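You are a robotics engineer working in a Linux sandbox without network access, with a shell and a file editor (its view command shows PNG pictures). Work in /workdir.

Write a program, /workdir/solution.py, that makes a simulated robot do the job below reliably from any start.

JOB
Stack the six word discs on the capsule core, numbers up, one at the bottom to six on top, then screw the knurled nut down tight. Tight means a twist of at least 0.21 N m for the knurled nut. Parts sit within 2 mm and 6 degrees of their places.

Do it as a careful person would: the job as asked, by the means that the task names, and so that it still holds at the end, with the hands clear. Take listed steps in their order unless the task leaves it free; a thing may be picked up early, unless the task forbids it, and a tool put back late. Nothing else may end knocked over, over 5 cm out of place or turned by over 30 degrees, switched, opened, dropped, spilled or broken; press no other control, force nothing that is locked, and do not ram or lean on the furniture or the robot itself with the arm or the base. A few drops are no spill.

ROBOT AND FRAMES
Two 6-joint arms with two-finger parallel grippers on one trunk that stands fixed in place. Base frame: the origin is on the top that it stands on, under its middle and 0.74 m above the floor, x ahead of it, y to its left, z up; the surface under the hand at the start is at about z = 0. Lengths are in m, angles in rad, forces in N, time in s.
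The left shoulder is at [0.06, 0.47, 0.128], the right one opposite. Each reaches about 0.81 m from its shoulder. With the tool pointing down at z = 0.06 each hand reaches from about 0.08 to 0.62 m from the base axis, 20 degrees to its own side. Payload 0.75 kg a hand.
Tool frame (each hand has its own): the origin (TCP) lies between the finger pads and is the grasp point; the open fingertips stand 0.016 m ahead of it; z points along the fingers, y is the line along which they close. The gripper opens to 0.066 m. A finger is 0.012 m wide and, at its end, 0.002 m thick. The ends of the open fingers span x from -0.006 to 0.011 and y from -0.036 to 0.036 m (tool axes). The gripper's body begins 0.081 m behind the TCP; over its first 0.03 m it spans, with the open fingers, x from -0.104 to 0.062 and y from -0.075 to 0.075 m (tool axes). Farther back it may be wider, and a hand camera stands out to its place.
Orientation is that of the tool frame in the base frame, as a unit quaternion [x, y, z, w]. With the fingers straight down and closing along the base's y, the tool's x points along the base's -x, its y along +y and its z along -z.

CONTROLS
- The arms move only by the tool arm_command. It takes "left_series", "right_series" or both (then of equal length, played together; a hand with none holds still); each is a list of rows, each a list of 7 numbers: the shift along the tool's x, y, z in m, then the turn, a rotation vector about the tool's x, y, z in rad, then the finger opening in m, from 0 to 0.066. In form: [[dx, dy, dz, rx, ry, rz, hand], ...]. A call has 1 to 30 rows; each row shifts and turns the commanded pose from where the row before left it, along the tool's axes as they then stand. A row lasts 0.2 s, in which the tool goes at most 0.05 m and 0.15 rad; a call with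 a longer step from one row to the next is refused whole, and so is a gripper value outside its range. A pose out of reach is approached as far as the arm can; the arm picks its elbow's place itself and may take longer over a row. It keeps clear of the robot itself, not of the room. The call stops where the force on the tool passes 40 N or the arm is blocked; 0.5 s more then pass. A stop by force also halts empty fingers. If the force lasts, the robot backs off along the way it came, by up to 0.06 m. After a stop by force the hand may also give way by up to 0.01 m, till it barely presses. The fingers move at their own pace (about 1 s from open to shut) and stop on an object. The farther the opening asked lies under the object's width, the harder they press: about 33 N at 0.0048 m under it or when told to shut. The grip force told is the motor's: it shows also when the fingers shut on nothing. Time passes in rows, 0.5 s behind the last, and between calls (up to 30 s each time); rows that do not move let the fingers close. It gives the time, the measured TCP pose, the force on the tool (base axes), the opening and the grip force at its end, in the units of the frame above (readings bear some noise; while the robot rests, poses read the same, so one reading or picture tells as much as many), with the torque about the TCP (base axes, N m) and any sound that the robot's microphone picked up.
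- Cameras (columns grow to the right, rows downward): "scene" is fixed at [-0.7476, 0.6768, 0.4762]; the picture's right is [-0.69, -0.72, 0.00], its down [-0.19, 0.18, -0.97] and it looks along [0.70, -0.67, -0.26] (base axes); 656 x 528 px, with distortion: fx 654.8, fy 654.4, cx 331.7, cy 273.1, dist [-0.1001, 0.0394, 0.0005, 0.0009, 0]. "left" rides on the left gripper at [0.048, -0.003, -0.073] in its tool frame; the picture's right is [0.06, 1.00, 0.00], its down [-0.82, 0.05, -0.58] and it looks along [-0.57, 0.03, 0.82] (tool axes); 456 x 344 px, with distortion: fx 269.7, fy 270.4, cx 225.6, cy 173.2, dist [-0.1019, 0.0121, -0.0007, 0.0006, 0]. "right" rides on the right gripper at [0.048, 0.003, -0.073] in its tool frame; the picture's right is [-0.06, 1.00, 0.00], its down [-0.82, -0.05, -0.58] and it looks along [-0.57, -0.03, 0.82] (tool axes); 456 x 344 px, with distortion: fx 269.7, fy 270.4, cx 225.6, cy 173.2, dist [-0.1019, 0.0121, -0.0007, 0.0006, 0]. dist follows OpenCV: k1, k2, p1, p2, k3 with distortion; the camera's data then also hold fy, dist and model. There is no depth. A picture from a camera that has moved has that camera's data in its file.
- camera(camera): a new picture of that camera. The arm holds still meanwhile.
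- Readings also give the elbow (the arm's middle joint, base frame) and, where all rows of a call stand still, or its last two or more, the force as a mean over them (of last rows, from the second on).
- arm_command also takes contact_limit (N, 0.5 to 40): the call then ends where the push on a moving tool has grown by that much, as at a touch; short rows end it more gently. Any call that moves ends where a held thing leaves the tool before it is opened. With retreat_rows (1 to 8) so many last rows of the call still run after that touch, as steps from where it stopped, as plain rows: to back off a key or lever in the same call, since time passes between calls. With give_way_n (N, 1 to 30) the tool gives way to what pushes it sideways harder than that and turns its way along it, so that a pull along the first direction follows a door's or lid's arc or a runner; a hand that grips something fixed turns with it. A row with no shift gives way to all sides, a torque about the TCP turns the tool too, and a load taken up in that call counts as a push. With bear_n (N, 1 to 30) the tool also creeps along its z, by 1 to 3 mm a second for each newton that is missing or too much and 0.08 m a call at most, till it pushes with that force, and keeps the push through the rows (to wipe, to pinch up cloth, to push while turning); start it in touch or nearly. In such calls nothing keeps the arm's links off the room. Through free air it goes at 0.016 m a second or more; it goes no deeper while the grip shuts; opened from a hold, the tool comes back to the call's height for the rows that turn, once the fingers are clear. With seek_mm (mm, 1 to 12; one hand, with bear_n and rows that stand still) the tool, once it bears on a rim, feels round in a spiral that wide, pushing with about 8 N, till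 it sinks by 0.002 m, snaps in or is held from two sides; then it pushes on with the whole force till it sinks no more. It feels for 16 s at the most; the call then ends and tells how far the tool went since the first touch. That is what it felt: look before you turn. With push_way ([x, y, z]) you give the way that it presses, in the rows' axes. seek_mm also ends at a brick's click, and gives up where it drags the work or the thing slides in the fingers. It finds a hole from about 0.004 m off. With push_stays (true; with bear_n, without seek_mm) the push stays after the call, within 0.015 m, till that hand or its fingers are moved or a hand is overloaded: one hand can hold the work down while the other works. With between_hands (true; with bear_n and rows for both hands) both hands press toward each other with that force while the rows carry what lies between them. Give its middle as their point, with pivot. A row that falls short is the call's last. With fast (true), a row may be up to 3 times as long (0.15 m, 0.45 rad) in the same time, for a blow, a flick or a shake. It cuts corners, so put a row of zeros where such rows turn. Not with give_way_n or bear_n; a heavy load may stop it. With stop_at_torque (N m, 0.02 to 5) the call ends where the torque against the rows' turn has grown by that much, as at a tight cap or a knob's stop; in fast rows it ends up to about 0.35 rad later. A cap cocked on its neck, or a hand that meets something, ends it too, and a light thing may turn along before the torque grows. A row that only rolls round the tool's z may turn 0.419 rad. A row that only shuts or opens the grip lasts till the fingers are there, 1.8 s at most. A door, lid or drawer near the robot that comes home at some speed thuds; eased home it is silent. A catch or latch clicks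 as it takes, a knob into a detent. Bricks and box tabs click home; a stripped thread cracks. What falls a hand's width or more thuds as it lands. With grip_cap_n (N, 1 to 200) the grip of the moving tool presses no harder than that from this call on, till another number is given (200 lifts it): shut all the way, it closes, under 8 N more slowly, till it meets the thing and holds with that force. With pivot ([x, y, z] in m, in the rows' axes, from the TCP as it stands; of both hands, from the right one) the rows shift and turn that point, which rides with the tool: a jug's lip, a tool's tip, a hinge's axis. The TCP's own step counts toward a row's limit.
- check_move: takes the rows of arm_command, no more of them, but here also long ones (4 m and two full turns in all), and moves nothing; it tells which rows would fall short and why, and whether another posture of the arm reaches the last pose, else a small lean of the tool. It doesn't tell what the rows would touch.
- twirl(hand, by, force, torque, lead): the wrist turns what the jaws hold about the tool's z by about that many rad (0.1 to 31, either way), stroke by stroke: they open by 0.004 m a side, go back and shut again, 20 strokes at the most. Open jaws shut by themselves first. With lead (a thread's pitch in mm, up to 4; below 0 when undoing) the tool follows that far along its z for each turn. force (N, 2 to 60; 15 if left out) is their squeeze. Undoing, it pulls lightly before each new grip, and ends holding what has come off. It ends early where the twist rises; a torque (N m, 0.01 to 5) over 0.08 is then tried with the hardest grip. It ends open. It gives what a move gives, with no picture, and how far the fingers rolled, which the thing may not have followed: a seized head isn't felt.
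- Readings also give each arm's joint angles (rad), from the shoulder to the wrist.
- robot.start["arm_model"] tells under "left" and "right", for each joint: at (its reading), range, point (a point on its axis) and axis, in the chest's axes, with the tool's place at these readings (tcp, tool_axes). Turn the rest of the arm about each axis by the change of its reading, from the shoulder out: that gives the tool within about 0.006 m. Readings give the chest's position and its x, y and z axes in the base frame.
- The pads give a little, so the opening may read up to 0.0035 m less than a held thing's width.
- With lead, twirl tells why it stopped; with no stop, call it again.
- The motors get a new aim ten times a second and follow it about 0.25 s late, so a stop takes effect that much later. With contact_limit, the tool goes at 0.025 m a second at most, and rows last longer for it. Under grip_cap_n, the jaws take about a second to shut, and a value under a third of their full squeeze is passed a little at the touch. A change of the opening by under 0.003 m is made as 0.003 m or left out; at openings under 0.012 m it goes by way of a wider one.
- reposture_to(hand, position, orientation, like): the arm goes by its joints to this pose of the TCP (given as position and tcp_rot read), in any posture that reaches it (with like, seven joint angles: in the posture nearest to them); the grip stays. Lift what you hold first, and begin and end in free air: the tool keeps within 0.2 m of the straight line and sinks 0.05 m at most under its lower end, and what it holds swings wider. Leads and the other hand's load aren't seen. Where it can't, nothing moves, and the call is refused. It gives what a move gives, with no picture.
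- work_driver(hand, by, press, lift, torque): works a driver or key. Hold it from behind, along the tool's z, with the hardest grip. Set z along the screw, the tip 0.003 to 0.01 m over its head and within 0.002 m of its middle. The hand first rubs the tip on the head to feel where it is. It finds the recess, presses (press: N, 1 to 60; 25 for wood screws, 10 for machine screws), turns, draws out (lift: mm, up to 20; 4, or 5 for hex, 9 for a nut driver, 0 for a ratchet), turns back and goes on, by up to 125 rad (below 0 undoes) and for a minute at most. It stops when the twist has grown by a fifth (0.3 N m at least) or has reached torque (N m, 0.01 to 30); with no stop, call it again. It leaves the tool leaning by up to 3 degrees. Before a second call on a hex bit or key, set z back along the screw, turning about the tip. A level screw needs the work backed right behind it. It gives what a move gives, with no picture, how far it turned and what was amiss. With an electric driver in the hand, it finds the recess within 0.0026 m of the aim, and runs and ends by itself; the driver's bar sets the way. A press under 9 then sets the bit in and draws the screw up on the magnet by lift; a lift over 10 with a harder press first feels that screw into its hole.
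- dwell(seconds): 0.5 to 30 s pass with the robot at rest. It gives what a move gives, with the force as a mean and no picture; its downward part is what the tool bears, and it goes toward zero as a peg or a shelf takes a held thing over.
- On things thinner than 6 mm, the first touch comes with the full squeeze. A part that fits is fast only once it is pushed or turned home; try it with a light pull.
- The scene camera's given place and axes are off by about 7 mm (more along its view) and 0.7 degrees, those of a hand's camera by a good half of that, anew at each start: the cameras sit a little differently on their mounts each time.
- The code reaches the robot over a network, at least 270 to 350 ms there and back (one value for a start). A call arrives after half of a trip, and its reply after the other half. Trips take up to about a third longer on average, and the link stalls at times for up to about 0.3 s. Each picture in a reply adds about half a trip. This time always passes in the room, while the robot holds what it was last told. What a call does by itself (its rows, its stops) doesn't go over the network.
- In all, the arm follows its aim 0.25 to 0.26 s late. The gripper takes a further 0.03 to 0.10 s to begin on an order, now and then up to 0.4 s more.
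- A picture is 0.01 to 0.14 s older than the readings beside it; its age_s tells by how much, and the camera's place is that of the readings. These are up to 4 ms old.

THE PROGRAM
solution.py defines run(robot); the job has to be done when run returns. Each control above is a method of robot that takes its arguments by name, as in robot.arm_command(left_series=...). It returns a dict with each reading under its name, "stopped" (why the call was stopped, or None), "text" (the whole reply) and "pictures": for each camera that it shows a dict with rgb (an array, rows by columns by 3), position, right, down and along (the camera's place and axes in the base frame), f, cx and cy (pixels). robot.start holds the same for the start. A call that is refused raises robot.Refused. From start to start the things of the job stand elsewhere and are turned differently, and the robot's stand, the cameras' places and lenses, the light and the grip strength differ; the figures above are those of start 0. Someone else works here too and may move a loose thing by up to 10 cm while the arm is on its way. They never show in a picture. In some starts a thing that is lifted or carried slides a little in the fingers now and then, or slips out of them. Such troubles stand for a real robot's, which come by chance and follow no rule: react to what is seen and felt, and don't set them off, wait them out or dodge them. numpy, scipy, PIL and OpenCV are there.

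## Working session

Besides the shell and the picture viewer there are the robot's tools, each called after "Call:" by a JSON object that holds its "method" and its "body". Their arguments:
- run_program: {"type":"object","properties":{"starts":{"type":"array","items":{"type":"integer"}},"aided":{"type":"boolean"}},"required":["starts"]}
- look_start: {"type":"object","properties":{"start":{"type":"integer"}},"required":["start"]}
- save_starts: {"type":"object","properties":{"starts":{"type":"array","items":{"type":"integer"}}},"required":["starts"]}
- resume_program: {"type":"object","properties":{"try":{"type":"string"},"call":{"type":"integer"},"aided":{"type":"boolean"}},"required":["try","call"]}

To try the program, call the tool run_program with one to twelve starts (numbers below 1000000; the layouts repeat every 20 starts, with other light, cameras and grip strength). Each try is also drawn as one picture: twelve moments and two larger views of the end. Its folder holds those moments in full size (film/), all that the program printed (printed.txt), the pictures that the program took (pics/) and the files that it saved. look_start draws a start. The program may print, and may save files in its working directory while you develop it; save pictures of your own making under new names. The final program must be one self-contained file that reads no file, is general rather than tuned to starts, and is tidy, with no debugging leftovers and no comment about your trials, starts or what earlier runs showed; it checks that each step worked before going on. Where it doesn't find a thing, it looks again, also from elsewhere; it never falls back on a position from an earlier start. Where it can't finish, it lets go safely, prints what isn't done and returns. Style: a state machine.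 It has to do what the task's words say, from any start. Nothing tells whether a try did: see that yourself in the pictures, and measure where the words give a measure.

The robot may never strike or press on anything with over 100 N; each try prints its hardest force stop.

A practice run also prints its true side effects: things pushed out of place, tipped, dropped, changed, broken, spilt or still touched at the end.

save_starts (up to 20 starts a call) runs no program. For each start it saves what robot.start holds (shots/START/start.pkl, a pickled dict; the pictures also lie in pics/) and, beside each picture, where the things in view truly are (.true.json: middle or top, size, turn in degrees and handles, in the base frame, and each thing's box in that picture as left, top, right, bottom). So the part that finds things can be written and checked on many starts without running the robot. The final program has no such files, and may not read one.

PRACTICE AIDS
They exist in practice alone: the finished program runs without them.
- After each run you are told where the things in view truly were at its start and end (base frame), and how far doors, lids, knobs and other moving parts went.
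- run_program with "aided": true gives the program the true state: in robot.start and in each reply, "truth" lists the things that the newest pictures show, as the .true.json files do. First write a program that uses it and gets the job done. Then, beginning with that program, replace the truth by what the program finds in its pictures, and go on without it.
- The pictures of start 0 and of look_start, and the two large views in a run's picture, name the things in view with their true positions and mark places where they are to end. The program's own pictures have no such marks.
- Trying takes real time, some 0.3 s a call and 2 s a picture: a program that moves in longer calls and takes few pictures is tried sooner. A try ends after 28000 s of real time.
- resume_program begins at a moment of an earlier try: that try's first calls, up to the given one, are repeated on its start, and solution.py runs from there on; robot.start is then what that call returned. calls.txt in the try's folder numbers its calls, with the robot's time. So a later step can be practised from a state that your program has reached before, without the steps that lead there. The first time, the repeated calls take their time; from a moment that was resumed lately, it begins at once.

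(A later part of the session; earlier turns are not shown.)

```bash
cd /workdir && cat src/20_vision.py
```

```text
# ---------------------------------------------------------------- pictures

class Picture:
    """A hand camera's picture, with the poses of the camera and the tool when it was taken."""

    def __init__(self, data, camera, tool, gap):
        self.image = np.asarray(data["rgb"], np.float32)
        self.crisp = self.image - cv2.GaussianBlur(self.image, (0, 0), 3.0)
        self.focal = np.array([data["f"], data.get("fy", data["f"])], float)
        self.centre = np.array([data["cx"], data["cy"]], float)
        self.lens = np.array(data.get("dist", np.zeros(5)), float)
        self.camera, self.tool, self.gap = camera, tool, gap
        brightness = self.image.mean(axis=2)
        bright = brightness > 0.65 * np.percentile(brightness, 90)
        self.white = np.median(self.image[bright], axis=0)
        self.level = float(self.white.mean())
        self.grain = float(np.percentile(np.linalg.norm(self.crisp[bright], axis=1), 30))
        self.fingers = self.mask([])
        for side in (1, -1):
            a, b, c, d = self.project(tool.place(finger_outline(gap, side)))
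            wedge = np.array([b + 900 * unit(a - b), b, c, c + 900 * unit(d - c)])
            cv2.fillConvexPoly(self.fingers, np.round(wedge).astype(np.int32), 1)
        self.fingers = cv2.dilate(self.fingers, np.ones((7, 7), np.uint8))

    def project(self, points):
        local = self.camera.local(points)
        depth = np.maximum(local[..., 2], 0.01)
        x, y = np.clip(local[..., 0] / depth, -1.5, 1.5), np.clip(local[..., 1] / depth, -1.5, 1.5)
        k1, k2, p1, p2, k3 = self.lens
        r = x * x + y * y
        gain = 1 + r * (k1 + r * (k2 + r * k3))
        u = x * gain + 2 * p1 * x * y + p2 * (r + 2 * x * x)
        v = y * gain + p1 * (r + 2 * y * y) + 2 * p2 * x * y
        return np.stack([u, v], axis=-1) * self.focal + self.centre

    def pixel_size(self, point):
        return float(self.camera.local(point)[2] / self.focal[0])

    def sample(self, pixels, crisp=False):
        """The colours at these pixels; if crisp, less the soft shading around them."""
        grid = pixels.astype(np.float32).reshape(pixels.shape[0], -1, 2)
        values = cv2.remap(self.crisp if crisp else self.image, grid, None, cv2.INTER_LINEAR, borderMode=cv2.BORDER_REPLICATE)
        return values.reshape(pixels.shape[:-1] + (3,))

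    def mask(self, solids, margin=0):
        """The pixels that these convex solids cover."""
        covered = np.zeros(self.image.shape[:2], np.uint8)
        for solid in solids:
            hull = cv2.convexHull(np.round(self.project(solid) * 16).astype(np.int32))
            cv2.fillConvexPoly(covered, hull, 1, shift=4)
        return cv2.dilate(covered, np.ones((2 * margin + 1,) * 2, np.uint8))

    def shows(self, pixels, hidden):
        """Which of these pixels lie in the picture and outside the mask."""
        height, width = hidden.shape
        u, v = np.round(pixels[..., 0]).astype(int), np.round(pixels[..., 1]).astype(int)
        inside = (u > 2) & (u < width - 3) & (v > 2) & (v < height - 3)
        return inside & (hidden[np.clip(v, 0, height - 1), np.clip(u, 0, width - 1)] == 0)

    def outline(self, pose, solid, spacing=2.5):
        """Points on a convex solid's outline, in its own frame, with their outward normals."""
        pixels = self.project(pose.place(solid))
        first = cv2.convexHull(pixels.astype(np.float32), returnPoints=False).ravel()
        second = np.roll(first, -1)
        sides = pixels[second] - pixels[first]
        lengths = np.maximum(np.linalg.norm(sides, axis=1), 1e-6)
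        ends = np.cumsum(lengths)
        along = np.linspace(0, ends[-1], int(np.clip(ends[-1] / spacing, 24, 200)), endpoint=False)
        side = np.searchsorted(ends, along, side="right")
        share = (1 - (ends[side] - along) / lengths[side])[:, None]
        normals = unit(sides[side][:, ::-1] * [1, -1])
        return solid[first[side]] * (1 - share) + solid[second[side]] * share, normals

    def edges(self, pixels, normals, reach, polarity):
        """The offset of the edge along each normal, and its contrast.

        Polarity 1 asks for an edge that is brighter outside, -1 darker outside, 0 for any.
        """
        steps = np.arange(-reach - 1.5, reach + 1.51, 0.5)
        lines = pixels[:, None] + steps[None, :, None] * normals[:, None]
        sideways = normals[:, None, ::-1] * [1, -1]
        profile = sum(self.sample(lines + shift * sideways) for shift in (-1, 0, 1)) / 3
        change, steps = profile[:, 3:] - profile[:, :-3], (steps[3:] + steps[:-3]) / 2
        polarity = np.broadcast_to(polarity, len(pixels))[:, None]
        slope = np.where(polarity == 0, np.linalg.norm(change, axis=2) / np.sqrt(3),
                         change.mean(axis=2) * polarity)
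        peaks = (slope[:, 1:-1] >= slope[:, :-2]) & (slope[:, 1:-1] >= slope[:, 2:])
        merit = np.where(peaks, slope[:, 1:-1], 0) * np.exp(-0.5 * (steps[1:-1] / reach) ** 2)
        best, rows = merit.argmax(axis=1) + 1, np.arange(len(pixels))
        before, peak, after = (slope[rows, best + k] for k in (-1, 0, 1))
        fraction = (after - before) / np.maximum(2 * (2 * peak - before - after), 1e-6)
        contrast = np.where(merit.max(axis=1) > 0, peak, 0) / self.level
        return steps[best] + 0.5 * np.clip(fraction, -1, 1), contrast

    def plan_view(self, z, cell, hidden):
        """The picture laid out on the level z: its points, their colours and which are seen."""
        x, y, height = self.camera.position - z * UP
        span = 1.35 * height
        xs = np.arange(max(WORK_AREA[0], x - span), min(WORK_AREA[1], x + span), cell)
        ys = np.arange(max(WORK_AREA[2], y - span), min(WORK_AREA[3], y + span), cell)
        points = np.stack(np.broadcast_arrays(xs[None], ys[:, None], z), axis=-1)
        pixels = self.project(points)
        seen = self.shows(pixels, hidden) & (np.hypot(points[..., 0] - x, points[..., 1] - y) < span)
        return points, self.sample(pixels), seen


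def camera_pose(data):
    return Pose(np.array(data["position"]), proper(np.array([data["right"], data["down"], data["along"]]).T))


def finger_outline(gap, side):
    return (FINGER_OUTLINE + [0, gap / 2, 0]) * [1, side, 1]


def strongest(score, least, spacing, most):
    """The row and column of the highest local peaks of a score map."""
    peaks = (score >= cv2.dilate(score, np.ones((spacing, spacing), np.uint8))) & (score > least)
    return sorted(zip(*np.nonzero(peaks)), key=lambda cell: -score[cell])[:most]


@dataclass
class Fit:
    pose: Pose
    support: float   # the share of the visible outline that lies on an edge
    visible: float   # the share of the outline that is in view


def slide_onto_edges(picture, pose, contour, reach):
    """Shift a model across the view to where most of its outline lies on edges."""
    points, normals, polarity, _ = contour(pose)
    if len(points) < 12:
        return pose
    pixels = picture.project(pose.place(points))
    steps = np.arange(-reach, reach + 0.1, 1.5)
    shifts = np.stack(np.meshgrid(steps, steps), axis=-1).reshape(-1, 1, 2)
    change = picture.sample(pixels + shifts + 1.5 * normals) - picture.sample(pixels + shifts - 1.5 * normals)
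    slope = np.where(polarity == 0, np.linalg.norm(change, axis=2) / np.sqrt(3), change.mean(axis=2) * polarity)
    best = shifts[np.tanh(slope / (0.15 * picture.level)).mean(axis=1).argmax(), 0]
    shift = picture.camera.axes[:, :2] @ best * picture.pixel_size(pose.position)
    return Pose(pose.position + shift, pose.axes)


def fit_contour(picture, pose, contour, reaches, shift_slack, turn_slack, least_contrast):
    """Move a model until its outline lies on the picture's edges.

    contour(pose) gives the visible outline's points, normals and polarities, and its share of
    the whole. The slacks tell how far the model may plausibly be from the pose given.
    """
    guess = pose
    stiffness = 1 / np.r_[np.broadcast_to(shift_slack, 3), np.broadcast_to(turn_slack, 3)] ** 2
    for reach in reaches:
        points, normals, polarity, visible = contour(pose)
        if len(points) < 12:
            return Fit(pose, 0.0, 0.0)
        pixels = picture.project(pose.place(points))
        offsets, contrast = picture.edges(pixels, normals, reach, polarity)
        targets = pixels + offsets[:, None] * normals
        trust = np.clip(contrast / least_contrast - 0.7, 0, 1)
        for _ in range(4):
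            world = pose.place(points)
            pixels = picture.project(world)
            miss = ((targets - pixels) * normals).sum(axis=1)
            slopes = np.stack([((picture.project(world + 1e-5 * axis) - pixels) * normals).sum(axis=1) / 1e-5
                               for axis in np.eye(3)], axis=1)
            slopes = np.hstack([slopes, np.cross(world - pose.position, slopes)])
            weights = trust / (1 + (miss / (0.25 * reach)) ** 2)
            drift = np.r_[pose.position - guess.position, turn_vector(pose.axes @ guess.axes.T)]
            step = np.linalg.solve(slopes.T @ (slopes * weights[:, None]) + np.diag(stiffness),
                                   slopes.T @ (weights * miss) - stiffness * drift)
            pose = Pose(pose.position + step[:3], turn(step[3:]) @ pose.axes)
    return Fit(pose, float(np.mean((contrast > least_contrast) & (np.abs(miss) < 0.9))), visible)


# ---------------------------------------------------------------- what the pictures show

def fit_fingers(picture):
    """Where the fingertips, and so the tool, truly are in the picture."""
    def contour(pose):
        points, normals = [], []
        for side in (1, -1):
            corners = finger_outline(picture.gap, side)
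            pixels = picture.project(pose.place(corners))
            for k in range(3):
                share = np.linspace(0.14, 0.86, 16)[:, None]
                points.append(corners[k] * (1 - share) + corners[k + 1] * share)
                normals.append(np.tile(unit(pixels[k + 1] - pixels[k])[::-1] * [-side, side], (16, 1)))
        return np.vstack(points), np.vstack(normals), np.ones(96), 1.0

    fits = []
    for farther in (0.0, -0.005, 0.005, -0.01, 0.01):
        guess = Pose(picture.tool.position + farther * picture.camera.axes[:, 2], picture.tool.axes)
        guess = slide_onto_edges(picture, guess, contour, 30)
        fits.append(fit_contour(picture, guess, contour, (7, 5, 3, 2, 2), 0.01, 0.008, 0.08))
    return max(fits, key=lambda fit: fit.support)


def fit_holder(picture, pose, top, covers, turn_slack, search):
    """Fit the core's holder, which is stacked up to the height top; covers are solids in front of it."""
    def contour(pose):
        hidden = picture.fingers | picture.mask(covers + [pose.place(prism(DISC.radius, CORE_SEAT, top))], 4)
        solids = [pose.place(solid) for solid in HOLDER_SOLIDS]
        body = picture.mask(solids)
        collar = picture.mask(solids[1:] + [pose.place(prism(SHAFT_RADIUS, 0, CORE_TIP, 12))], 2)
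        pieces, whole = [], 0
        for solid, polarity in [(s, 1) for s in HOLDER_SOLIDS] + [(b, -1) for b in HOLDER_BOLTS]:
            points, normals = picture.outline(pose, solid)
            pixels = picture.project(pose.place(points))
            beside = np.clip(pixels + 2 * normals, 3, np.array(body.shape[::-1]) - 4)
            outer = picture.shows(beside, body if polarity > 0 else collar)
            keep = outer & picture.shows(pixels, hidden)
            pieces.append((points[keep], normals[keep], np.full(keep.sum(), polarity)))
            whole += outer.sum()
        points, normals, polarity = (np.concatenate(column) for column in zip(*pieces))
        return points, normals, polarity, len(points) / max(whole, len(points), 1)

    pose = slide_onto_edges(picture, pose, contour, search / picture.pixel_size(pose.position))
    return fit_contour(picture, pose, contour, (7, 5, 3, 2, 2), 0.02, turn_slack, 0.05)


def holder_guesses(picture):
    """Rough poses of dark things that are shaped like the holder."""
    cell = 0.002
    points, colours, seen = picture.plan_view(0.008, cell, picture.fingers)
    darkness = (np.clip((0.5 - colours.mean(axis=2) / picture.level) / 0.12, -1, 1) * seen).astype(np.float32)
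    x, y = np.meshgrid(np.arange(-30, 31) * cell, np.arange(-30, 31) * cell)
    yaws, scores = np.radians(np.arange(0, 180, 12)), []
    for yaw in yaws:
        across, along = x * np.cos(yaw) + y * np.sin(yaw), y * np.cos(yaw) - x * np.sin(yaw)
        beyond = np.minimum(np.hypot(x, y) - 0.026, np.maximum(abs(across) - 0.012, abs(along) - 0.044))
        inner, outer = (beyond < -0.001) & (np.hypot(x, y) > 0.019), (beyond > 0.004) & (beyond < 0.012)
        scores.append(cv2.filter2D(darkness, -1, inner / inner.sum() - outer / outer.sum(),
                                   borderType=cv2.BORDER_CONSTANT))
    scores = np.array(scores)
    return [upright(points[peak] * [1, 1, 0], yaws[scores[:, peak[0], peak[1]].argmax()])
            for peak in strongest(scores.max(axis=0), 0.8, 15, 4)]


def find_holder(picture, top=CORE_SEAT, known=None):
    """The best fit of the holder, or None; near a place where it is known to be, less has to show."""
    fits = []
    for guess in holder_guesses(picture) + [known] * bool(known):
        fit = fit_holder(picture, guess, top, [], (0.03, 0.03, 0.2), 0.012)
        fit = fit_holder(picture, fit.pose, top, [], (0.03, 0.03, 0.1), 0.0)
        expected = known and flat_distance(fit.pose.position, known.position) < 0.025
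        if (fit.support > (0.62 if expected else 0.7) and fit.visible > (0.45 if expected else 0.6)
                and abs(fit.pose.position[2]) < 0.04 and slant(fit.pose.axes) < 0.2):
            fits.append(fit)
    return max(fits, key=lambda fit: fit.support * fit.visible, default=None)


def plumb_holder(picture, pose, top):
    """Refit the holder, taking its lean from the top disc of a stack of this height; None if that does not show."""
    middle, pivot, eye = pose.place(UP * top), pose.place(UP * 0.008), picture.camera.position
    disc = fit_part(picture, DISC, Pose(middle, pose.axes), behind_shaft(picture, pose, top), 0.005, 0.003)
    sight = disc.pose.position - eye
    swing = swing_onto(pose.axes[:, 2], unit(eye + sight * (middle - eye)[2] / sight[2] - pivot))
    fit = fit_holder(picture, Pose(pivot + swing @ (pose.position - pivot), swing @ pose.axes), top, [],
                     (0.015, 0.015, 0.1), 0.0)
    return fit.pose if min(disc.support, fit.support) > LEAST_SUPPORT else None


def behind_shaft(picture, holder, top):
    """The pixels taken by the fingers and by the core's shaft above this height."""
    return picture.fingers | picture.mask([holder.place(prism(SHAFT_RADIUS, top, CORE_TIP, 12))], 2)


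def part_contour(picture, shape, pose, hidden):
    """The rims of a part's face, and the far edges of its walls where these show."""
    points, normals = picture.outline(pose, prism(shape.radius, shape.bevel - shape.height, -shape.bevel))
    wall = points[:, 2] < -shape.bevel - 0.001
    pieces = [picture.outline(pose, ring(shape.radius, -shape.bevel)), (points[wall], normals[wall]),
              picture.outline(pose, ring(shape.inner))]
    if shape is DISC:
        points, normals = picture.outline(pose, ring(shape.inner, -shape.height))
        sight = pose.local(picture.camera.position) - points
        through = np.linalg.norm((points + sight * shape.height / sight[:, 2:])[:, :2], axis=1) < shape.inner
        pieces.append((points[through], normals[through]))
    points, normals = (np.concatenate(column) for column in zip(*pieces))
    keep = picture.shows(picture.project(pose.place(points)), hidden)
    return points[keep], normals[keep], np.zeros(keep.sum()), keep.mean()


def search_part(picture, shape, pose, hidden, across, along, grain=0.8):
    """Try a part within these distances across and along the line of sight.

    Gives the best place at each distance from the camera, the best of them first.
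    """
    points, normals, _, visible = part_contour(picture, shape, pose, hidden)
    if len(points) < 12:
        return [Fit(pose, 0.0, 0.0)]
    size, sight = picture.pixel_size(pose.position), unit(pose.position - picture.camera.position)
    middle = picture.project(pose.position)
    spokes = picture.project(pose.place(points)) - middle
    distance = np.linalg.norm(pose.position - picture.camera.position)
    step = max(grain, across / size / 12)
    steps = np.arange(-int(across / size / step), int(across / size / step) + 1) * step
    shifts, fits = np.stack(np.meshgrid(steps, steps), axis=-1).reshape(-1, 1, 2), []
    for farther in np.linspace(-along, along, 2 * int(along / distance * np.abs(spokes).max() / grain) + 3):
        pixels = middle + spokes * distance / (distance + farther) + shifts
        inner, on, outer = (picture.sample(pixels + offset * normals, True) for offset in (-1.2, 0, 1.2))
        contrast = (cv2.blur(outer - inner, (3, 1)) ** 2).sum(axis=2)
        if shape.bevel:
            contrast += 2 * ((outer + inner - 2 * on) ** 2).sum(axis=2)
        score = np.tanh(np.sqrt(contrast) / (0.035 * picture.level + 6 * picture.grain)).mean(axis=1)
        shift = picture.camera.axes[:, :2] @ shifts[score.argmax(), 0] * size * (1 + farther / distance)
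        fits.append(Fit(Pose(pose.position + sight * farther + shift, pose.axes), float(score.max()), visible))
    return sorted(fits, key=lambda fit: -fit.support)


def fit_part(picture, shape, pose, hidden, across, along, turn_slack=0.01):
    """Fit a disc or the nut near this pose of its face. A bevel shows as a glint rather than an edge."""
    guesses = [fit.pose for fit in search_part(picture, shape, pose, hidden, across, along)[:3]]
    if shape.bevel:
        size = picture.pixel_size(guesses[0].position)
        return search_part(picture, shape, guesses[0], hidden, 1.6 * size, 8 * size, 0.2)[0]
    return max((fit_contour(picture, guess, lambda pose: part_contour(picture, shape, pose, hidden),
                            (2, 1.5, 1.5), 0.003, turn_slack, 0.02) for guess in guesses + [pose]),
               key=lambda fit: fit.support)


def fit_swung(picture, shape, pose, swings, search):
    """The best fit of a part that may be turned from this pose by any of these rotation vectors."""
    fits = [fit_part(picture, shape, Pose(pose.position, turn(swing) @ pose.axes), picture.fingers, search, search, 0.1)
            for swing in swings]
    return max(fits, key=lambda fit: fit.support - 0.2 * np.linalg.norm(turn_vector(fit.pose.axes @ pose.axes.T)))


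def fit_held(picture, shape, pose):
    """Fit a part in the fingers, where it may have slid, or swung about the line of the pinch."""
    fit = fit_part(picture, shape, pose, picture.fingers, 0.003, 0.003, 0.1)
    if fit.support > CLEAR_SUPPORT:
        return fit
    swung = fit_swung(picture, shape, pose, np.outer(np.linspace(-0.4, 0.4, 5), picture.tool.axes[:, 1]), 0.009)
    return swung if swung.support > fit.support + 0.03 else fit


@dataclass
class Face:
    colour: np.ndarray   # against the table's white
    printed: bool
    holed: bool


def read_face(picture, pose, hidden):
    """What the round face at this pose looks like."""
    pixels = picture.project(pose.place(np.array([ring(radius) for radius in np.linspace(0.0058, 0.0118, 6)])))
    seen = picture.shows(pixels, hidden)
    if seen.mean() < 0.2:
        return Face(np.zeros(3), False, False)
    colours = picture.sample(pixels) / picture.white
    shade = colours.mean(axis=2)
    middle = (picture.sample(picture.project(pose.place(ring(0.0022)))) / picture.white).mean(axis=1)
    detail = np.abs(shade - (np.roll(shade, 3, axis=1) + np.roll(shade, -3, axis=1)) / 2)
    chroma = np.ptp(colours[seen], axis=1)
    colour = np.median(colours[seen][chroma >= np.median(chroma)], axis=0)
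    least = np.interp(np.linalg.norm(pose.position - picture.camera.position), PRINT_DISTANCES, LEAST_PRINT)
    return Face(colour, bool(np.percentile(detail[seen], 80) > least * max(colour.mean(), 0.05)),
                bool(np.mean(middle < 0.75 * shade[0]) > 0.5))


def stands_alone(picture, pose, colour, hidden):
    """Whether a nut of this colour at this pose is a thing of its own.

    A drawing has lines around it, and a corner of the stand is as dark as much of its surroundings.
    """
    around = (picture.mask([pose.place(prism(0.024, -0.016, 0.002))])
              > (picture.mask([pose.place(prism(0.0155, -0.0145, 0.0))], 3) | hidden))
    detail = np.linalg.norm(cv2.GaussianBlur(picture.crisp, (0, 0), 0.7), axis=2)
    return (around.sum() > 20 and np.percentile(detail[around], 75) < 0.05 * picture.level
            and max(colour.max(), np.percentile(picture.image[around], 25) / picture.level) > 0.45)


def disc_by_colour(colour):
    """The number of the coloured disc that has this colour; None for a grey."""
    hue, saturation, _ = cv2.cvtColor(np.float32([[colour]]), cv2.COLOR_RGB2HSV)[0, 0]
    if saturation < 0.2:
        return None
    return min(DISC_HUES, key=lambda disc: abs(wrap(np.radians(hue - DISC_HUES[disc]))))


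def round_spots(picture, hidden):
    """Rough poses of whatever is round and about as wide as a disc, best first."""
    cell = float(np.clip(0.005 * (picture.camera.position[2] - SEARCH_LEVEL), 0.0008, 0.0014))
    points, colours, seen = picture.plan_view(SEARCH_LEVEL, cell, hidden)
    colours = cv2.GaussianBlur(colours / picture.level, (0, 0), 0.8)
    dx, dy = (cv2.Sobel(colours, cv2.CV_32F, *order, scale=0.125) for order in ((1, 0), (0, 1)))
    weight = (seen / ((dx * dx + dy * dy).sum(axis=2) + 0.025 ** 2)).astype(np.float32)
    cosine, sine = (dx * dx - dy * dy).sum(axis=2) * weight, (2 * dx * dy).sum(axis=2) * weight
    half = int(0.021 / cell)
    x, y = np.meshgrid(np.arange(-half, half + 1) * cell, np.arange(-half, half + 1) * cell)
    radii, scores, bearing = np.arange(0.0125, 0.0181, 0.0011), [], 2 * np.arctan2(y, x)
    for radius in radii:
        band = np.exp(-0.5 * ((np.hypot(x, y) - radius) / 0.0006) ** 2)
        scores.append(sum(cv2.filter2D(field, -1, band * wave / band.sum(), borderType=cv2.BORDER_CONSTANT)
                          for field, wave in ((cosine, np.cos(bearing)), (sine, np.sin(bearing)))))
    return [points[peak] for peak in strongest(np.max(scores, axis=0), 0.25, int(0.016 / cell), 14)]


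def find_offered(picture, shape, expected):
    """Fit a part that the other hand holds out; the two arms' readings may disagree by centimetres."""
    table, view = upright(MEETING * [1, 1, 0] + UP * SEARCH_LEVEL), copy(picture)
    view.camera = table.carry(expected.relative(picture.camera))
    spots = [expected.place(table.local(spot)) for spot in round_spots(view, picture.fingers)]
    fits = [fit_part(picture, shape, Pose(spot, expected.axes), picture.fingers, 0.004, 0.035, 0.1)
            for spot in [expected.position] + spots]
    return max(fits, key=lambda fit: fit.support * fit.visible
               - 20 * np.sum((fit.pose.position - expected.position) ** 2))


def fit_offered(picture, shape, pose):
    """Refit a part that the other hand holds out, with the way that it faces."""
    for step, search in ((0.16, 0.015), (0.08, 0.004)):
        swings = [np.zeros(3)] + [sign * step * axis for axis in pose.axes.T[:2] for sign in (1, -1)]
        fit = fit_swung(picture, shape, pose, swings, search)
        pose = fit.pose
    return fit


def crowding(picture, place, yaw):
    """How much of the room is dark, and so taken, that the fingers need beside a part at this place."""
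    spots = np.array([[side * reach, aside, 0.0] for side in (1, -1)
                      for reach in np.arange(0.018, 0.042, 0.002) for aside in np.arange(-0.014, 0.015, 0.002)])
    weights = np.exp(-np.hypot(abs(spots[:, 0]) - 0.026, spots[:, 1]) / 0.008)
    pixels = picture.project(upright(place, yaw).place(spots))
    dark = picture.sample(pixels).mean(axis=1) < 0.42 * picture.level
    return np.average(np.where(picture.shows(pixels, picture.fingers), dark, 0.1), weights=weights)


@dataclass
class Sighting:
    part: int
    pose: Pose
    overturned: bool
    eye: np.ndarray


def identify(picture, point, hidden, across, due, nut_support):
    """The disc or nut whose upper face lies about this far across the view from a point, or None.

    A grey face with a hole is the underside of the nut once that is due, and the grey disc before.
    """
    eye = picture.camera.position
    depth = 0.17 * np.linalg.norm(point - eye)
    fit = fit_part(picture, DISC, upright(point), hidden, across, depth)
    face = read_face(picture, fit.pose, hidden)
    grey_disc = due != NUT and fit.support > 0.7 and (face.printed or face.holed)
    part = disc_by_colour(face.colour) or (GREY_DISC if grey_disc else NUT)
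    overturned = face.holed and due == NUT if part == NUT else not face.printed
    shape = shape_of(part, overturned)
    if part == NUT:
        fit = fit_part(picture, shape, upright(point), hidden, max(across, 0.008), depth)
        face = read_face(picture, fit.pose, hidden)
        likely = face.holed if overturned else fit.support > nut_support and not (face.printed or face.holed)
        if not likely or not stands_alone(picture, fit.pose, face.colour, hidden):
            return None
    underside = fit.pose.position[2] - shape.height
    if fit.support < LEAST_SUPPORT or fit.visible < 0.6 or face.colour.max() < 0.15 or not -0.02 < underside < 0.045:
        return None
    return Sighting(part, fit.pose, overturned, eye)


def find_parts(picture, hidden, due):
    """Sightings of the discs and the nut that the picture shows."""
    found = [identify(picture, point, hidden, 0.002, due, 0.82) for point in round_spots(picture, hidden)]
    return [sighting for sighting in found if sighting]
```

```bash
cd /workdir && cat src/30_arm.py
```

```text
# ---------------------------------------------------------------- the arms

class Trouble(Exception):
    """A step did not work; the message tells what was seen or felt."""


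class Chain:
    """The kinematics of one arm, by its six driven joints."""

    def __init__(self, model, chest):
        self.driven = [k for k, axis in enumerate(model["axis"]) if any(axis)]
        self.tool = Pose(np.array(model["tcp"]) + chest, proper(np.array(model["tool_axes"]).T))
        self.signs = np.r_[np.ones(5), np.sign(model["axis"][-1] @ self.tool.axes[:, 2])]
        self.rest = self.angles(model["at"])
        self.points = np.array(model["point"])[self.driven] + chest
        self.axes = unit(np.array(model["axis"])[self.driven]) * self.signs[:, None]
        self.lowest, self.highest = np.sort(np.array(model["range"])[self.driven].T * self.signs, axis=0)
        self.shoulder = self.points[1]
        self.wrist = self.tool.local(self.points[4])

    def angles(self, readings):
        """The driven joints' angles; the last one counts about the tool's z."""
        return np.array(readings)[self.driven] * self.signs

    def room(self, angles):
        """How far the joint nearest to its limit is from it."""
        return float(np.minimum(angles - self.lowest, self.highest - angles).min())

    def forward(self, angles):
        """The tool's pose, and how it moves and turns with each joint."""
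        link, axes, points = Pose(np.zeros(3), np.eye(3)), [], []
        for axis, point, angle in zip(self.axes, self.points, angles - self.rest):
            axes.append(link.axes @ axis)
            points.append(link.place(point))
            swing = turn(axis * angle)
            link = link.carry(Pose(point - swing @ point, swing))
        pose = link.carry(self.tool)
        return pose, np.hstack([np.cross(axes, pose.position - np.array(points)), axes]).T

    def inverse(self, pose, angles):
        for _ in range(40):
            now, slopes = self.forward(angles)
            miss = np.r_[pose.position - now.position, turn_vector(pose.axes @ now.axes.T)]
            step = np.linalg.solve(slopes.T @ slopes + 1e-7 * np.eye(6), slopes.T @ miss)
            angles = angles + step * min(1, 0.25 / max(np.abs(step).max(), 1e-9))
            if np.abs(step).max() < 1e-6:
                break
        return angles

    def stretch(self, pose):
        return float(np.linalg.norm(pose.place(self.wrist) - self.shoulder))

    def within_reach(self, pose):
        """This pose, drawn toward the shoulder as far as the arm needs."""
        span = pose.place(self.wrist) - self.shoulder
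        flat = np.hypot(span[0], span[1])
        room = np.sqrt(max(LONGEST_STRETCH ** 2 - span[2] ** 2, 0.0))
        return Pose(pose.position - span * [1, 1, 0] * max(0.0, 1 - room / flat), pose.axes)


def between(start, goal, pace, least=0):
    """Poses on the straight way from start to goal, at most a row's step apart."""
    shift, swing = goal.position - start.position, turn_vector(goal.axes @ start.axes.T)
    count = int(np.ceil(max(np.linalg.norm(shift) / pace, np.linalg.norm(swing) / ROW_TURN, least) - 1e-6))
    return [Pose(start.position + shift * share, turn(swing * share) @ start.axes)
            for share in np.linspace(0, 1, count + 1)[1:]]


class Arm:
    """One arm with its gripper and camera.

    The hand truly leans a few degrees from its readings. Its pose is given with that lean taken
    out, as far as the pictures have told it.
    """

    def __init__(self, robot, side):
        self.robot, self.side = robot, side
        self.outward = 1 if side == "left" else -1
        self.chain = Chain(robot.start["arm_model"][side], np.array(robot.start["chest position"]))
        self.opening, self.tilt, self.mounts = WIDE_OPEN, np.eye(3), []
        self.read(robot.start)
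        self.forget_command()
        self.mount = self.pose.relative(camera_pose(robot.camera(camera=side)["pictures"][side]))

    @property
    def pose(self):
        return Pose(self.reading.position, self.tilt @ self.reading.axes)

    @property
    def sideways(self):
        """Whether the wrist is bent up, as it is with the fingers level."""
        return self.angles[4] < 0

    def read(self, reply):
        self.reading = Pose(np.array(reply[f"{self.side}_position"]),
                            Rotation.from_quat(reply[f"{self.side}_tcp_rot"]).as_matrix())
        self.angles = self.chain.inverse(self.reading, self.chain.angles(reply[f"{self.side}_joint angles"]))
        self.gap = reply[f"{self.side}_finger_gap"]
        self.force = np.array(reply[f"{self.side}_contact_force"])
        self.moment = np.array(reply[f"{self.side}_moment"])

    def forget_command(self):
        self.command, self.pushing = self.angles, np.full(6, 0.5)

    def look(self):
        data = self.robot.camera(camera=self.side)["pictures"][self.side]
        if self.opening == WIDE_OPEN and len(self.mounts) < 3:
            self.calibrate(Picture(data, self.pose.carry(self.mount), self.pose, self.gap))
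        return Picture(data, self.pose.carry(self.mount), self.pose, self.gap)

    def calibrate(self, picture):
        """Learn the camera's place on the hand from a picture of the open fingers."""
        fit = fit_fingers(picture)
        if fit.support > 0.9:
            middle = FINGER_OUTLINE.mean(axis=0) * [1, 0, 1]
            self.mounts.append(self.mount.position + middle - picture.tool.local(fit.pose.place(middle)))
            self.mount = Pose(np.median(self.mounts, axis=0), self.mount.axes)

    def level(self, seen):
        """Learn the hand's lean from a thing that stands upright; gives that thing's pose anew."""
        local = self.pose.relative(seen)
        self.tilt = swing_onto(seen.axes[:, 2], UP) @ self.tilt
        return self.pose.carry(local)

    def stance(self, lean=0.0):
        """Fingers down and closing along x, leaning away from the shoulder by this much."""
        return turn(UP * -self.outward * np.pi / 2) @ turn([0, -lean, 0]) @ np.diag([-1.0, 1.0, -1.0])

    def dead_bands(self, pose):
        bands = DEAD_BANDS.copy()
        bands[1] *= flat_distance(pose.position, self.chain.shoulder)
        return bands

    def send(self, commands, rest=0, **options):
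        """Play joint commands as rows; gives the reason of a stop, or None."""
        aim, rows = self.chain.forward(self.command)[0], []
        for command in commands:
            for pose in between(aim, self.chain.forward(command)[0], ROW_SHIFT, 1):
                step = aim.relative(pose)
                rows.append([*step.position.tolist(), *turn_vector(step.axes).tolist(), self.opening])
                aim = pose
            self.pushing = np.clip(self.pushing + (command - self.command) / self.dead_bands(aim), 0, 1)
            self.command = command
        rows += [[0.0] * 6 + [self.opening]] * rest
        return self.play(rows, **options)

    def play(self, rows, **options):
        for first in range(0, len(rows), MOST_ROWS):
            reply = self.robot.arm_command(**{f"{self.side}_series": rows[first:first + MOST_ROWS]}, **options)
            self.read(reply)
            if reply["stopped"] or "out of reach" in reply["text"]:
                self.forget_command()
                return reply["stopped"] or f"a pose is out of the {self.side} arm's reach"
        return None

    def glide(self, goals, pace, **options):
        """Go along straight lines through these poses; gives the reason of a stop, or None.

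        A joint only moves once its command has crossed a dead band of friction, so the command
        is led ahead on the side toward which the joint is to move. At each corner the arm is
        given time to arrive.
        """
        angles, pushing, start, commands = self.angles, self.pushing, self.reading, []
        lead = self.command - angles + (1 - pushing) * self.dead_bands(start)
        for goal in goals:
            goal = Pose(goal.position, self.tilt.T @ goal.axes)
            for pose in between(start, goal, pace):
                wanted = self.chain.inverse(self.chain.within_reach(pose), angles)
                if self.chain.room(wanted) < min(0.02, self.chain.room(self.angles) - 0.01):
                    raise Trouble(f"the {self.side} arm cannot take a pose on its way")
                moving = np.abs(wanted - angles) > LEAST_TURNS
                pushing = np.where(moving, wanted > angles, pushing)
                offset = lead - (1 - pushing) * self.dead_bands(pose)
                if not commands:
                    commands.append(angles + offset)
                angles = np.where(moving, wanted, angles)
                commands.append(angles + offset)
            commands += commands[-1:] * 2 * bool(between(start, goal, pace))
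            start = goal
        return self.send(commands[:-1], **options)

    def go(self, *goals, pace=0.025):
        stop = self.glide(goals, pace)
        if stop:
            raise Trouble(stop)

    def bend_wrist(self, goal, bend):
        """Go by the joints to a pose, with the wrist bent down (1) or up (-1)."""
        goal = Pose(goal.position, self.tilt.T @ goal.axes)
        angles = self.chain.inverse(goal, np.r_[self.angles[:3], 0.0, bend, 0.0])
        stop = self.send(np.linspace(self.command, angles, 27)[1:])
        if stop:
            raise Trouble(stop)

    def beside_meeting(self):
        """The pose from which the hand turns sideways to meet the other, and to which it turns back."""
        return Pose(MEETING + [0, 0.2 * self.outward, 0.03], self.stance())

    def turn_sideways(self, axes):
        """Point the fingers level toward the place where the hands meet, from its own side."""
        self.travel(self.beside_meeting())
        self.bend_wrist(Pose(MEETING + [0, STAND_OFF * self.outward, 0], axes), -1)

    def travel(self, goal):
        """Go to a pose with the fingers down, by a way that leads over all that lies on the table."""
        if self.sideways:
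            self.go(Pose(self.pose.position * [1, 0, 1] + [0, STAND_OFF * self.outward, 0], self.pose.axes))
            self.bend_wrist(self.beside_meeting(), 1)
        first, last = (Pose(np.r_[pose.position[:2], max(pose.position[2], TRANSIT_HEIGHT)], pose.axes)
                       for pose in (self.pose, goal))
        unwound = Pose(first.position, first.axes @ turn(UP * (np.clip(self.angles[5], -1.5, 1.5) - self.angles[5])))
        self.go(first, unwound, last, goal)

    def rise(self):
        self.travel(Pose(self.pose.position + UP * max(0.0, TRANSIT_HEIGHT - self.pose.position[2]), self.stance()))

    def park(self):
        self.travel(Pose(PARKING * [1, self.outward, 1], self.stance()))

    def nudge(self, shift, rows=1):
        """Shift the command a little."""
        aim = self.chain.forward(self.command)[0]
        stop = self.send([self.chain.inverse(self.chain.within_reach(Pose(aim.position + shift * share, aim.axes)), self.command)
                          for share in np.arange(1, rows + 1) / rows])
        if stop:
            raise Trouble(stop)

    def settle(self, position, across, along):
        """Correct by the readings until the TCP is this near to a place, across and in height."""
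        for _ in range(8):
            miss = position - self.pose.position
            off = np.array([np.hypot(miss[0], miss[1]) / across] * 2 + [abs(miss[2]) / along])
            if off.max() < 1:
                return True
            if self.force[2] > BEARING_FORCE and miss[2] < -along:
                break
            self.nudge(np.clip(miss, -0.004, 0.004) * (off > 0.5))
        return False

    def roll(self, angle, step=ROW_ROLL, rest=0, **options):
        """Turn the wrist alone; gives the reason of a stop, or None."""
        count = max(1, int(np.ceil(abs(angle) / step)))
        self.command = self.command + np.eye(6)[5] * angle
        rows = [[0.0] * 5 + [angle / count, self.opening]] * count + [[0.0] * 6 + [self.opening]] * rest
        return self.play(rows, **options)

    def grip(self, opening, **options):
        self.opening = opening
        self.send([], rest=1, **options)

    def grips(self, shape):
        return self.opening == 0 and -0.0045 < self.gap - 2 * shape.radius < 0.002
```

```bash
cd /workdir && sed -n 1,330p src/40_job.py
```

```text
# ---------------------------------------------------------------- the job

class State(Enum):
    PREPARE = auto()
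    FIND_CORE = auto()
    FIND_PART = auto()
    PICK = auto()
    TURN_OVER = auto()
    CARRY = auto()
    ALIGN = auto()
    THREAD_DISC = auto()
    SEAT_NUT = auto()
    RUN_DOWN = auto()
    TIGHTEN = auto()
    INSPECT = auto()
    SET_DOWN = auto()
    RECOVER = auto()
    FINISH = auto()
    END = auto()


class Job:
    """The state machine. Each state does its step, checks it and gives the next state."""

    def __init__(self, robot):
        self.robot = robot
        self.arms, self.arm, self.lean = [], None, 0.0
        self.holder, self.viewed = None, None     # the holder's pose; the arm and lean that measured it
        self.sightings, self.hints = [], []       # parts seen so far; places worth a look
        self.refuted = []                         # places where a close look did not find the part
        self.part, self.tries = 1, 0              # the part that is due; failed tries at it
        self.target, self.held = None, None       # its pose where it lies; in the tool frame
        self.overturned = False                   # whether its underside is up
        self.yaws = []                            # turns of the hand with which it could not be taken
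        self.approaches, self.places = 0, []      # its failed approaches; where parts were taken
        self.strokes, self.twists = 0, []         # strokes at the nut; twists that it has taken
        self.tops, self.done = [], False          # the nut's heights at each grip; whether it is tight

    @property
    def shape(self):
        return shape_of(self.part, self.overturned)

    def run(self):
        steps = {
            State.PREPARE: self.prepare,
            State.FIND_CORE: self.find_core,
            State.FIND_PART: self.find_part,
            State.PICK: self.pick,
            State.TURN_OVER: self.turn_over,
            State.CARRY: self.carry,
            State.ALIGN: self.align,
            State.THREAD_DISC: self.thread_disc,
            State.SEAT_NUT: self.seat_nut,
            State.RUN_DOWN: self.run_down,
            State.TIGHTEN: self.tighten,
            State.INSPECT: self.inspect,
            State.SET_DOWN: self.set_down,
            State.RECOVER: self.recover,
            State.FINISH: self.finish,
        }
        state = State.PREPARE
        while state is not State.END:
            try:
                state = steps[state]()
            except (Trouble, self.robot.Refused) as trouble:
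                print(f"{state.name}, {part_name(self.part)}: {trouble}")
                self.tries += 1
                state = State.RECOVER if self.tries < MOST_TRIES else State.FINISH

    # ------------------------------------------------------------ finding things

    def prepare(self):
        """Draw both hands back from the leaflet and to their sides, where they overlook the table."""
        self.arms = self.arms or [Arm(self.robot, side) for side in ("left", "right")]
        for arm in self.arms:
            self.arm = arm
            x, y, z = arm.pose.position
            arm.go(Pose(np.array([min(x, PARKING[0]), y, max(z, PARKING[2])]), arm.pose.axes))
            arm.park()
        return State.FIND_CORE

    def find_core(self):
        pictures = [arm.look() for arm in self.arms]
        fits = [find_holder(picture) for picture in pictures]
        for arm, position in self.sweep():
            if any(fits):
                break
            fits = [find_holder(self.look_from(arm, position))]
        if not any(fits):
            raise Trouble("the core's holder is nowhere to be seen")
        self.holder = max(filter(None, fits), key=lambda fit: fit.support * fit.visible).pose
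        for picture in pictures:
            self.note(picture)
        return State.FIND_PART

    def find_part(self):
        """Look about until two views agree on where the part lies, then choose the arm for it."""
        sweep, followed = self.sweep(), []
        while (sighting := self.confirmed_sighting()) is None:
            hints = self.hints + [seen.pose.position for seen in reversed(self.sightings) if seen.part == self.part]
            hints = [hint for hint in hints if all(flat_distance(hint, other) > 0.03 for other in followed)]
            if hints and len(followed) < 6:
                followed.append(hints[0])
                views = self.views_of(hints[0])
            elif sweep:
                views = [sweep.pop(0)]
            else:
                self.refuted = []
                raise Trouble("it is nowhere to be seen")
            for arm, position in views:
                self.note(self.look_from(arm, position))
        self.target, self.hints = sighting.pose, []
        for _ in range(2):
            leans = {arm: self.lean_for(arm) for arm in self.arms}
            self.use(min(self.arms, key=lambda arm: leans[arm] - 0.05 * (arm is self.arm)))
            self.lean = leans[self.arm]
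            if self.viewed != (self.arm, self.lean):
                picture = self.view_core()
                self.plumb(picture)
                self.note(picture)
        return State.PICK

    def sweep(self):
        """Viewpoints that together cover the table, as pairs of an arm and a position."""
        return [(arm, np.array([0.22, y * arm.outward, 0.2]))
                for arm in sorted(self.arms, key=lambda arm: arm is not self.arm)
                for y in np.linspace(0.03, 0.48, 6)]

    def views_of(self, point):
        """Two viewpoints that look inward onto a place, short of where the leaflet may stand."""
        arm = self.arm if point[1] * self.arm.outward > -0.03 else self.arms[int(point[1] < 0)]
        x, y = np.clip(point[0], 0.18, 0.26), min(point[1] * arm.outward, 0.44)
        return [(arm, np.array([x, (y + aside) * arm.outward, 0.17])) for aside in (0.07, 0.0)]

    def look_from(self, arm, position):
        self.use(arm)
        arm.travel(Pose(position, arm.stance()))
        return arm.look()

    def use(self, arm):
        if arm is not self.arm:
            self.arm.park()
            self.arm = arm

    def behind_core(self, picture):
        """The pixels taken by the fingers, by the holder, and by the core and what is on it."""
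        solids = HOLDER_SOLIDS + [prism(0.018, 0.012, CORE_TIP)]
        return picture.fingers | picture.mask([self.holder.place(solid) for solid in solids], 2)

    def note(self, picture):
        found = [seen for seen in find_parts(picture, self.behind_core(picture), self.part)
                 if flat_distance(seen.pose.position, self.holder.position) > 0.02]
        self.sightings += found
        return found

    def confirmed_sighting(self):
        """The latest sighting of the part that a view from elsewhere bears out, or None."""
        sightings = [seen for seen in self.sightings if seen.part == self.part
                     and sum(flat_distance(seen.pose.position, place) < 0.03 for place in self.refuted) < 2]
        for seen in reversed(sightings):
            if any(np.linalg.norm(other.eye - seen.eye) > 0.05
                   and np.linalg.norm(other.pose.position - seen.pose.position) < 0.025 for other in sightings):
                return seen
        return None

    def forget(self, place):
        self.sightings = [seen for seen in self.sightings
                          if seen.part != self.part or flat_distance(seen.pose.position, place) > 0.04]
        self.hints.append(place)

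    def lean_for(self, arm):
        """The least lean of the tool with which this arm reaches both the part and the core."""
        places = (self.target.position + UP * 0.03, self.holder.position * [1, 1, 0] + UP * 0.075)
        for lean in np.arange(0, MOST_LEAN, 0.04):
            if all(arm.chain.stretch(Pose(place, arm.stance(lean))) < EASY_STRETCH for place in places):
                return float(lean)
        return MOST_LEAN

    def view_core(self):
        """Look at the core from above and measure its holder afresh; gives the picture."""
        arm = self.arm
        for aside, height in np.roll([(0.03, 0.11), (0.0, 0.14), (0.05, 0.13)], -self.tries, axis=0):
            arm.travel(Pose(self.holder.position * [1, 1, 0] + [0, aside * arm.outward, height], arm.stance(self.lean)))
            picture = arm.look()
            fit = find_holder(picture, self.stack_top() + self.shape.height, self.holder)
            if fit:
                self.level(picture, fit.pose)
                return picture
        raise Trouble("the core's holder does not show from above")

    def level(self, picture, holder):
        """Learn the hand's lean from the holder as this picture shows it."""
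        arm = self.arm
        self.holder, self.viewed = arm.level(holder), (arm, self.lean)
        picture.camera, picture.tool = arm.pose.carry(arm.mount), arm.pose

    def plumb(self, picture):
        """Let the top of the stack tell the holder's lean, as the stack hides ever more of the holder."""
        holder = self.part > 3 and plumb_holder(picture, self.holder, self.stack_top())
        if holder:
            self.level(picture, holder)

    def track_holder(self, picture, cover, search):
        """Refit the holder, of which the stack and this solid hide some."""
        fit = fit_holder(picture, self.holder, self.stack_top(), [cover], 0.0005, search)
        if fit.support < 0.42:
            raise Trouble("the core's holder does not show clearly")
        self.holder = Pose(fit.pose.position, self.holder.axes)

    def stack_top(self):
        """The height on which the part that is due will rest."""
        return CORE_SEAT + DISC.height * (self.part - 1)

    # ------------------------------------------------------------ fetching a part

    def pick(self):
        arm, hold = self.arm, NUT_HOLD if self.part == NUT else POST_HOLD
        arm.opening = PICK_OPENING
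        arm.travel(self.grasp(arm.stance(self.lean), hold, UP * (0.07 - self.target.position[2])))
        picture = arm.look()
        self.recognise(picture)
        self.lean = max(self.lean, self.lean_for(arm))
        if self.part != NUT and self.target.position[2] < self.holder.position[2] + 0.013:
            hold = TABLE_HOLD
        self.yaws.append(0.0 if hold is POST_HOLD and not self.yaws else self.free_yaw(picture))
        self.take(arm, self.shape, turn(UP * self.yaws[-1]) @ arm.stance(self.lean), hold, UP)
        self.held, self.yaws = arm.pose.relative(self.target), []
        self.places.append(self.target.position)
        self.track_held(arm.look())
        return State.CARRY

    def free_yaw(self, picture):
        """The turn of the hand that leaves the fingers the most room, and is unlike those that failed.

        It mostly swings the camera's bracket toward the robot, away from the leaflet.
        """
        place = self.target.place(-UP * self.shape.height)
        return min(-self.arm.outward * np.radians(np.arange(-40, 140, 10)),
                   key=lambda yaw: crowding(picture, place, yaw) + 0.02 * abs(yaw)
                   + 0.15 * sum(np.cos(yaw - failed) ** 8 for failed in self.yaws))

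    def grasp(self, stance, hold, offset=0.0):
        """The tool's pose with the target at this place in the fingers, or so far off it."""
        return Pose(self.target.position + offset - stance @ hold, stance)

    def take(self, arm, shape, stance, hold, way):
        """Steer the open fingers around the target by sight, coming from this direction, and shut them."""
        def grasp(distance=0.0):
            return self.grasp(stance, hold, way * distance)

        def check(distance, slack):
            miss = arm.pose.position - grasp(distance).position
            if np.linalg.norm(np.cross(miss, way)) > slack or (miss @ way > 0.004 and arm.force @ way > BEARING_FORCE):
                raise Trouble("something is in the fingers' way")

        short = FINGERTIP - hold[2] + 0.006
        arm.go(grasp(0.035), grasp(short), pace=0.012)
        check(short, 0.01)
        self.track_target(arm.look(), shape, 0.008)
        arm.go(grasp(), pace=0.006)
        arm.settle(grasp().position, 0.0012, 0.0015)
        self.track_target(arm.look(), shape, 0.004)
        arm.settle(grasp().position, 0.0012, 0.0015)
        check(0.0, 0.004)
        arm.grip(0.0, grip_cap_n=FULL_SQUEEZE)
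        self.forget(self.target.position)
        if not arm.grips(shape):
            raise Trouble(f"the fingers shut to {arm.gap * 1000:.0f} mm")

    def recognise(self, picture):
        """Make sure from close by that the target is the part that is due, and see which side is up."""
        expected = self.target.position
        self.forget(expected)
        nearest = identify(picture, expected, self.behind_core(picture), 0.015, self.part, LEAST_SUPPORT)
        for seen in self.note(picture) + [nearest]:
            if seen and seen.part == self.part and flat_distance(seen.pose.position, expected) < 0.035:
                self.target, self.overturned = seen.pose, seen.overturned
                return
        self.refuted.append(expected)
        raise Trouble("it does not show where it was seen before")

    def turn_over(self):
        """Hold the part out sideways, and let the other hand take it from its other side."""
        giver, taker = self.arm, self.arms[self.arm is self.arms[0]]
        shape, hold = shape_of(self.part), NUT_HOLD if self.part == NUT else POST_HOLD
        giver.turn_sideways(giver.stance(np.pi / 2))
        giver.go(Pose(MEETING, giver.stance(np.pi / 2)))
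        self.track_held(giver.look())
        shown = giver.pose.carry(self.held)
        self.target = shown.carry(Pose(-UP * self.shape.height, np.diag([1.0, -1.0, -1.0])))
        stance = taker.stance(np.pi / 2) @ turn(UP * -taker.outward * np.pi / 2)
        taker.opening = PICK_OPENING
        taker.turn_sideways(stance)
        taker.go(self.grasp(stance, hold, stance @ [0.04, 0, -0.105]))
        for locate, distance in ((find_offered, 0.05), (fit_offered, 0.04), (fit_offered, 0.035)):
            fit = locate(taker.look(), shape, self.target)
            if fit.support < LEAST_SUPPORT:
                raise Trouble("it does not show to the other hand")
            self.target = fit.pose
            stance = swing_onto(-stance[:, 2], self.target.axes[:, 2]) @ stance
            taker.go(self.grasp(stance, hold, -stance[:, 2] * distance), pace=0.015)
        self.take(taker, shape, stance, hold, -stance[:, 2])
        self.arm, self.lean, self.overturned = taker, 0.0, False
        self.held = taker.pose.relative(self.target)
        self.part_hands()
        taker.travel(taker.beside_meeting())
        self.track_held(taker.look())
        return State.SET_DOWN

    def part_hands(self):
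        """Open the hand that has met the working one, and draw it away."""
        for arm in self.arms:
            if arm is not self.arm and arm.sideways:
                arm.grip(WIDE_OPEN)
                arm.park()

    def track_target(self, picture, shape, search):
        fit = fit_part(picture, shape, self.target, picture.fingers, search, search, 0.05)
        if fit.support < LEAST_SUPPORT:
            raise Trouble("it does not show under the fingers")
        self.target = fit.pose

    def track_held(self, picture):
        """Measure how the part lies in the fingers; gives the solid that it fills."""
        fit = fit_held(picture, self.shape, self.arm.pose.carry(self.held))
        if not self.gripping() or fit.support < LEAST_SUPPORT:
            raise Trouble("it does not show between the fingers")
        self.held = self.arm.pose.relative(fit.pose)
```

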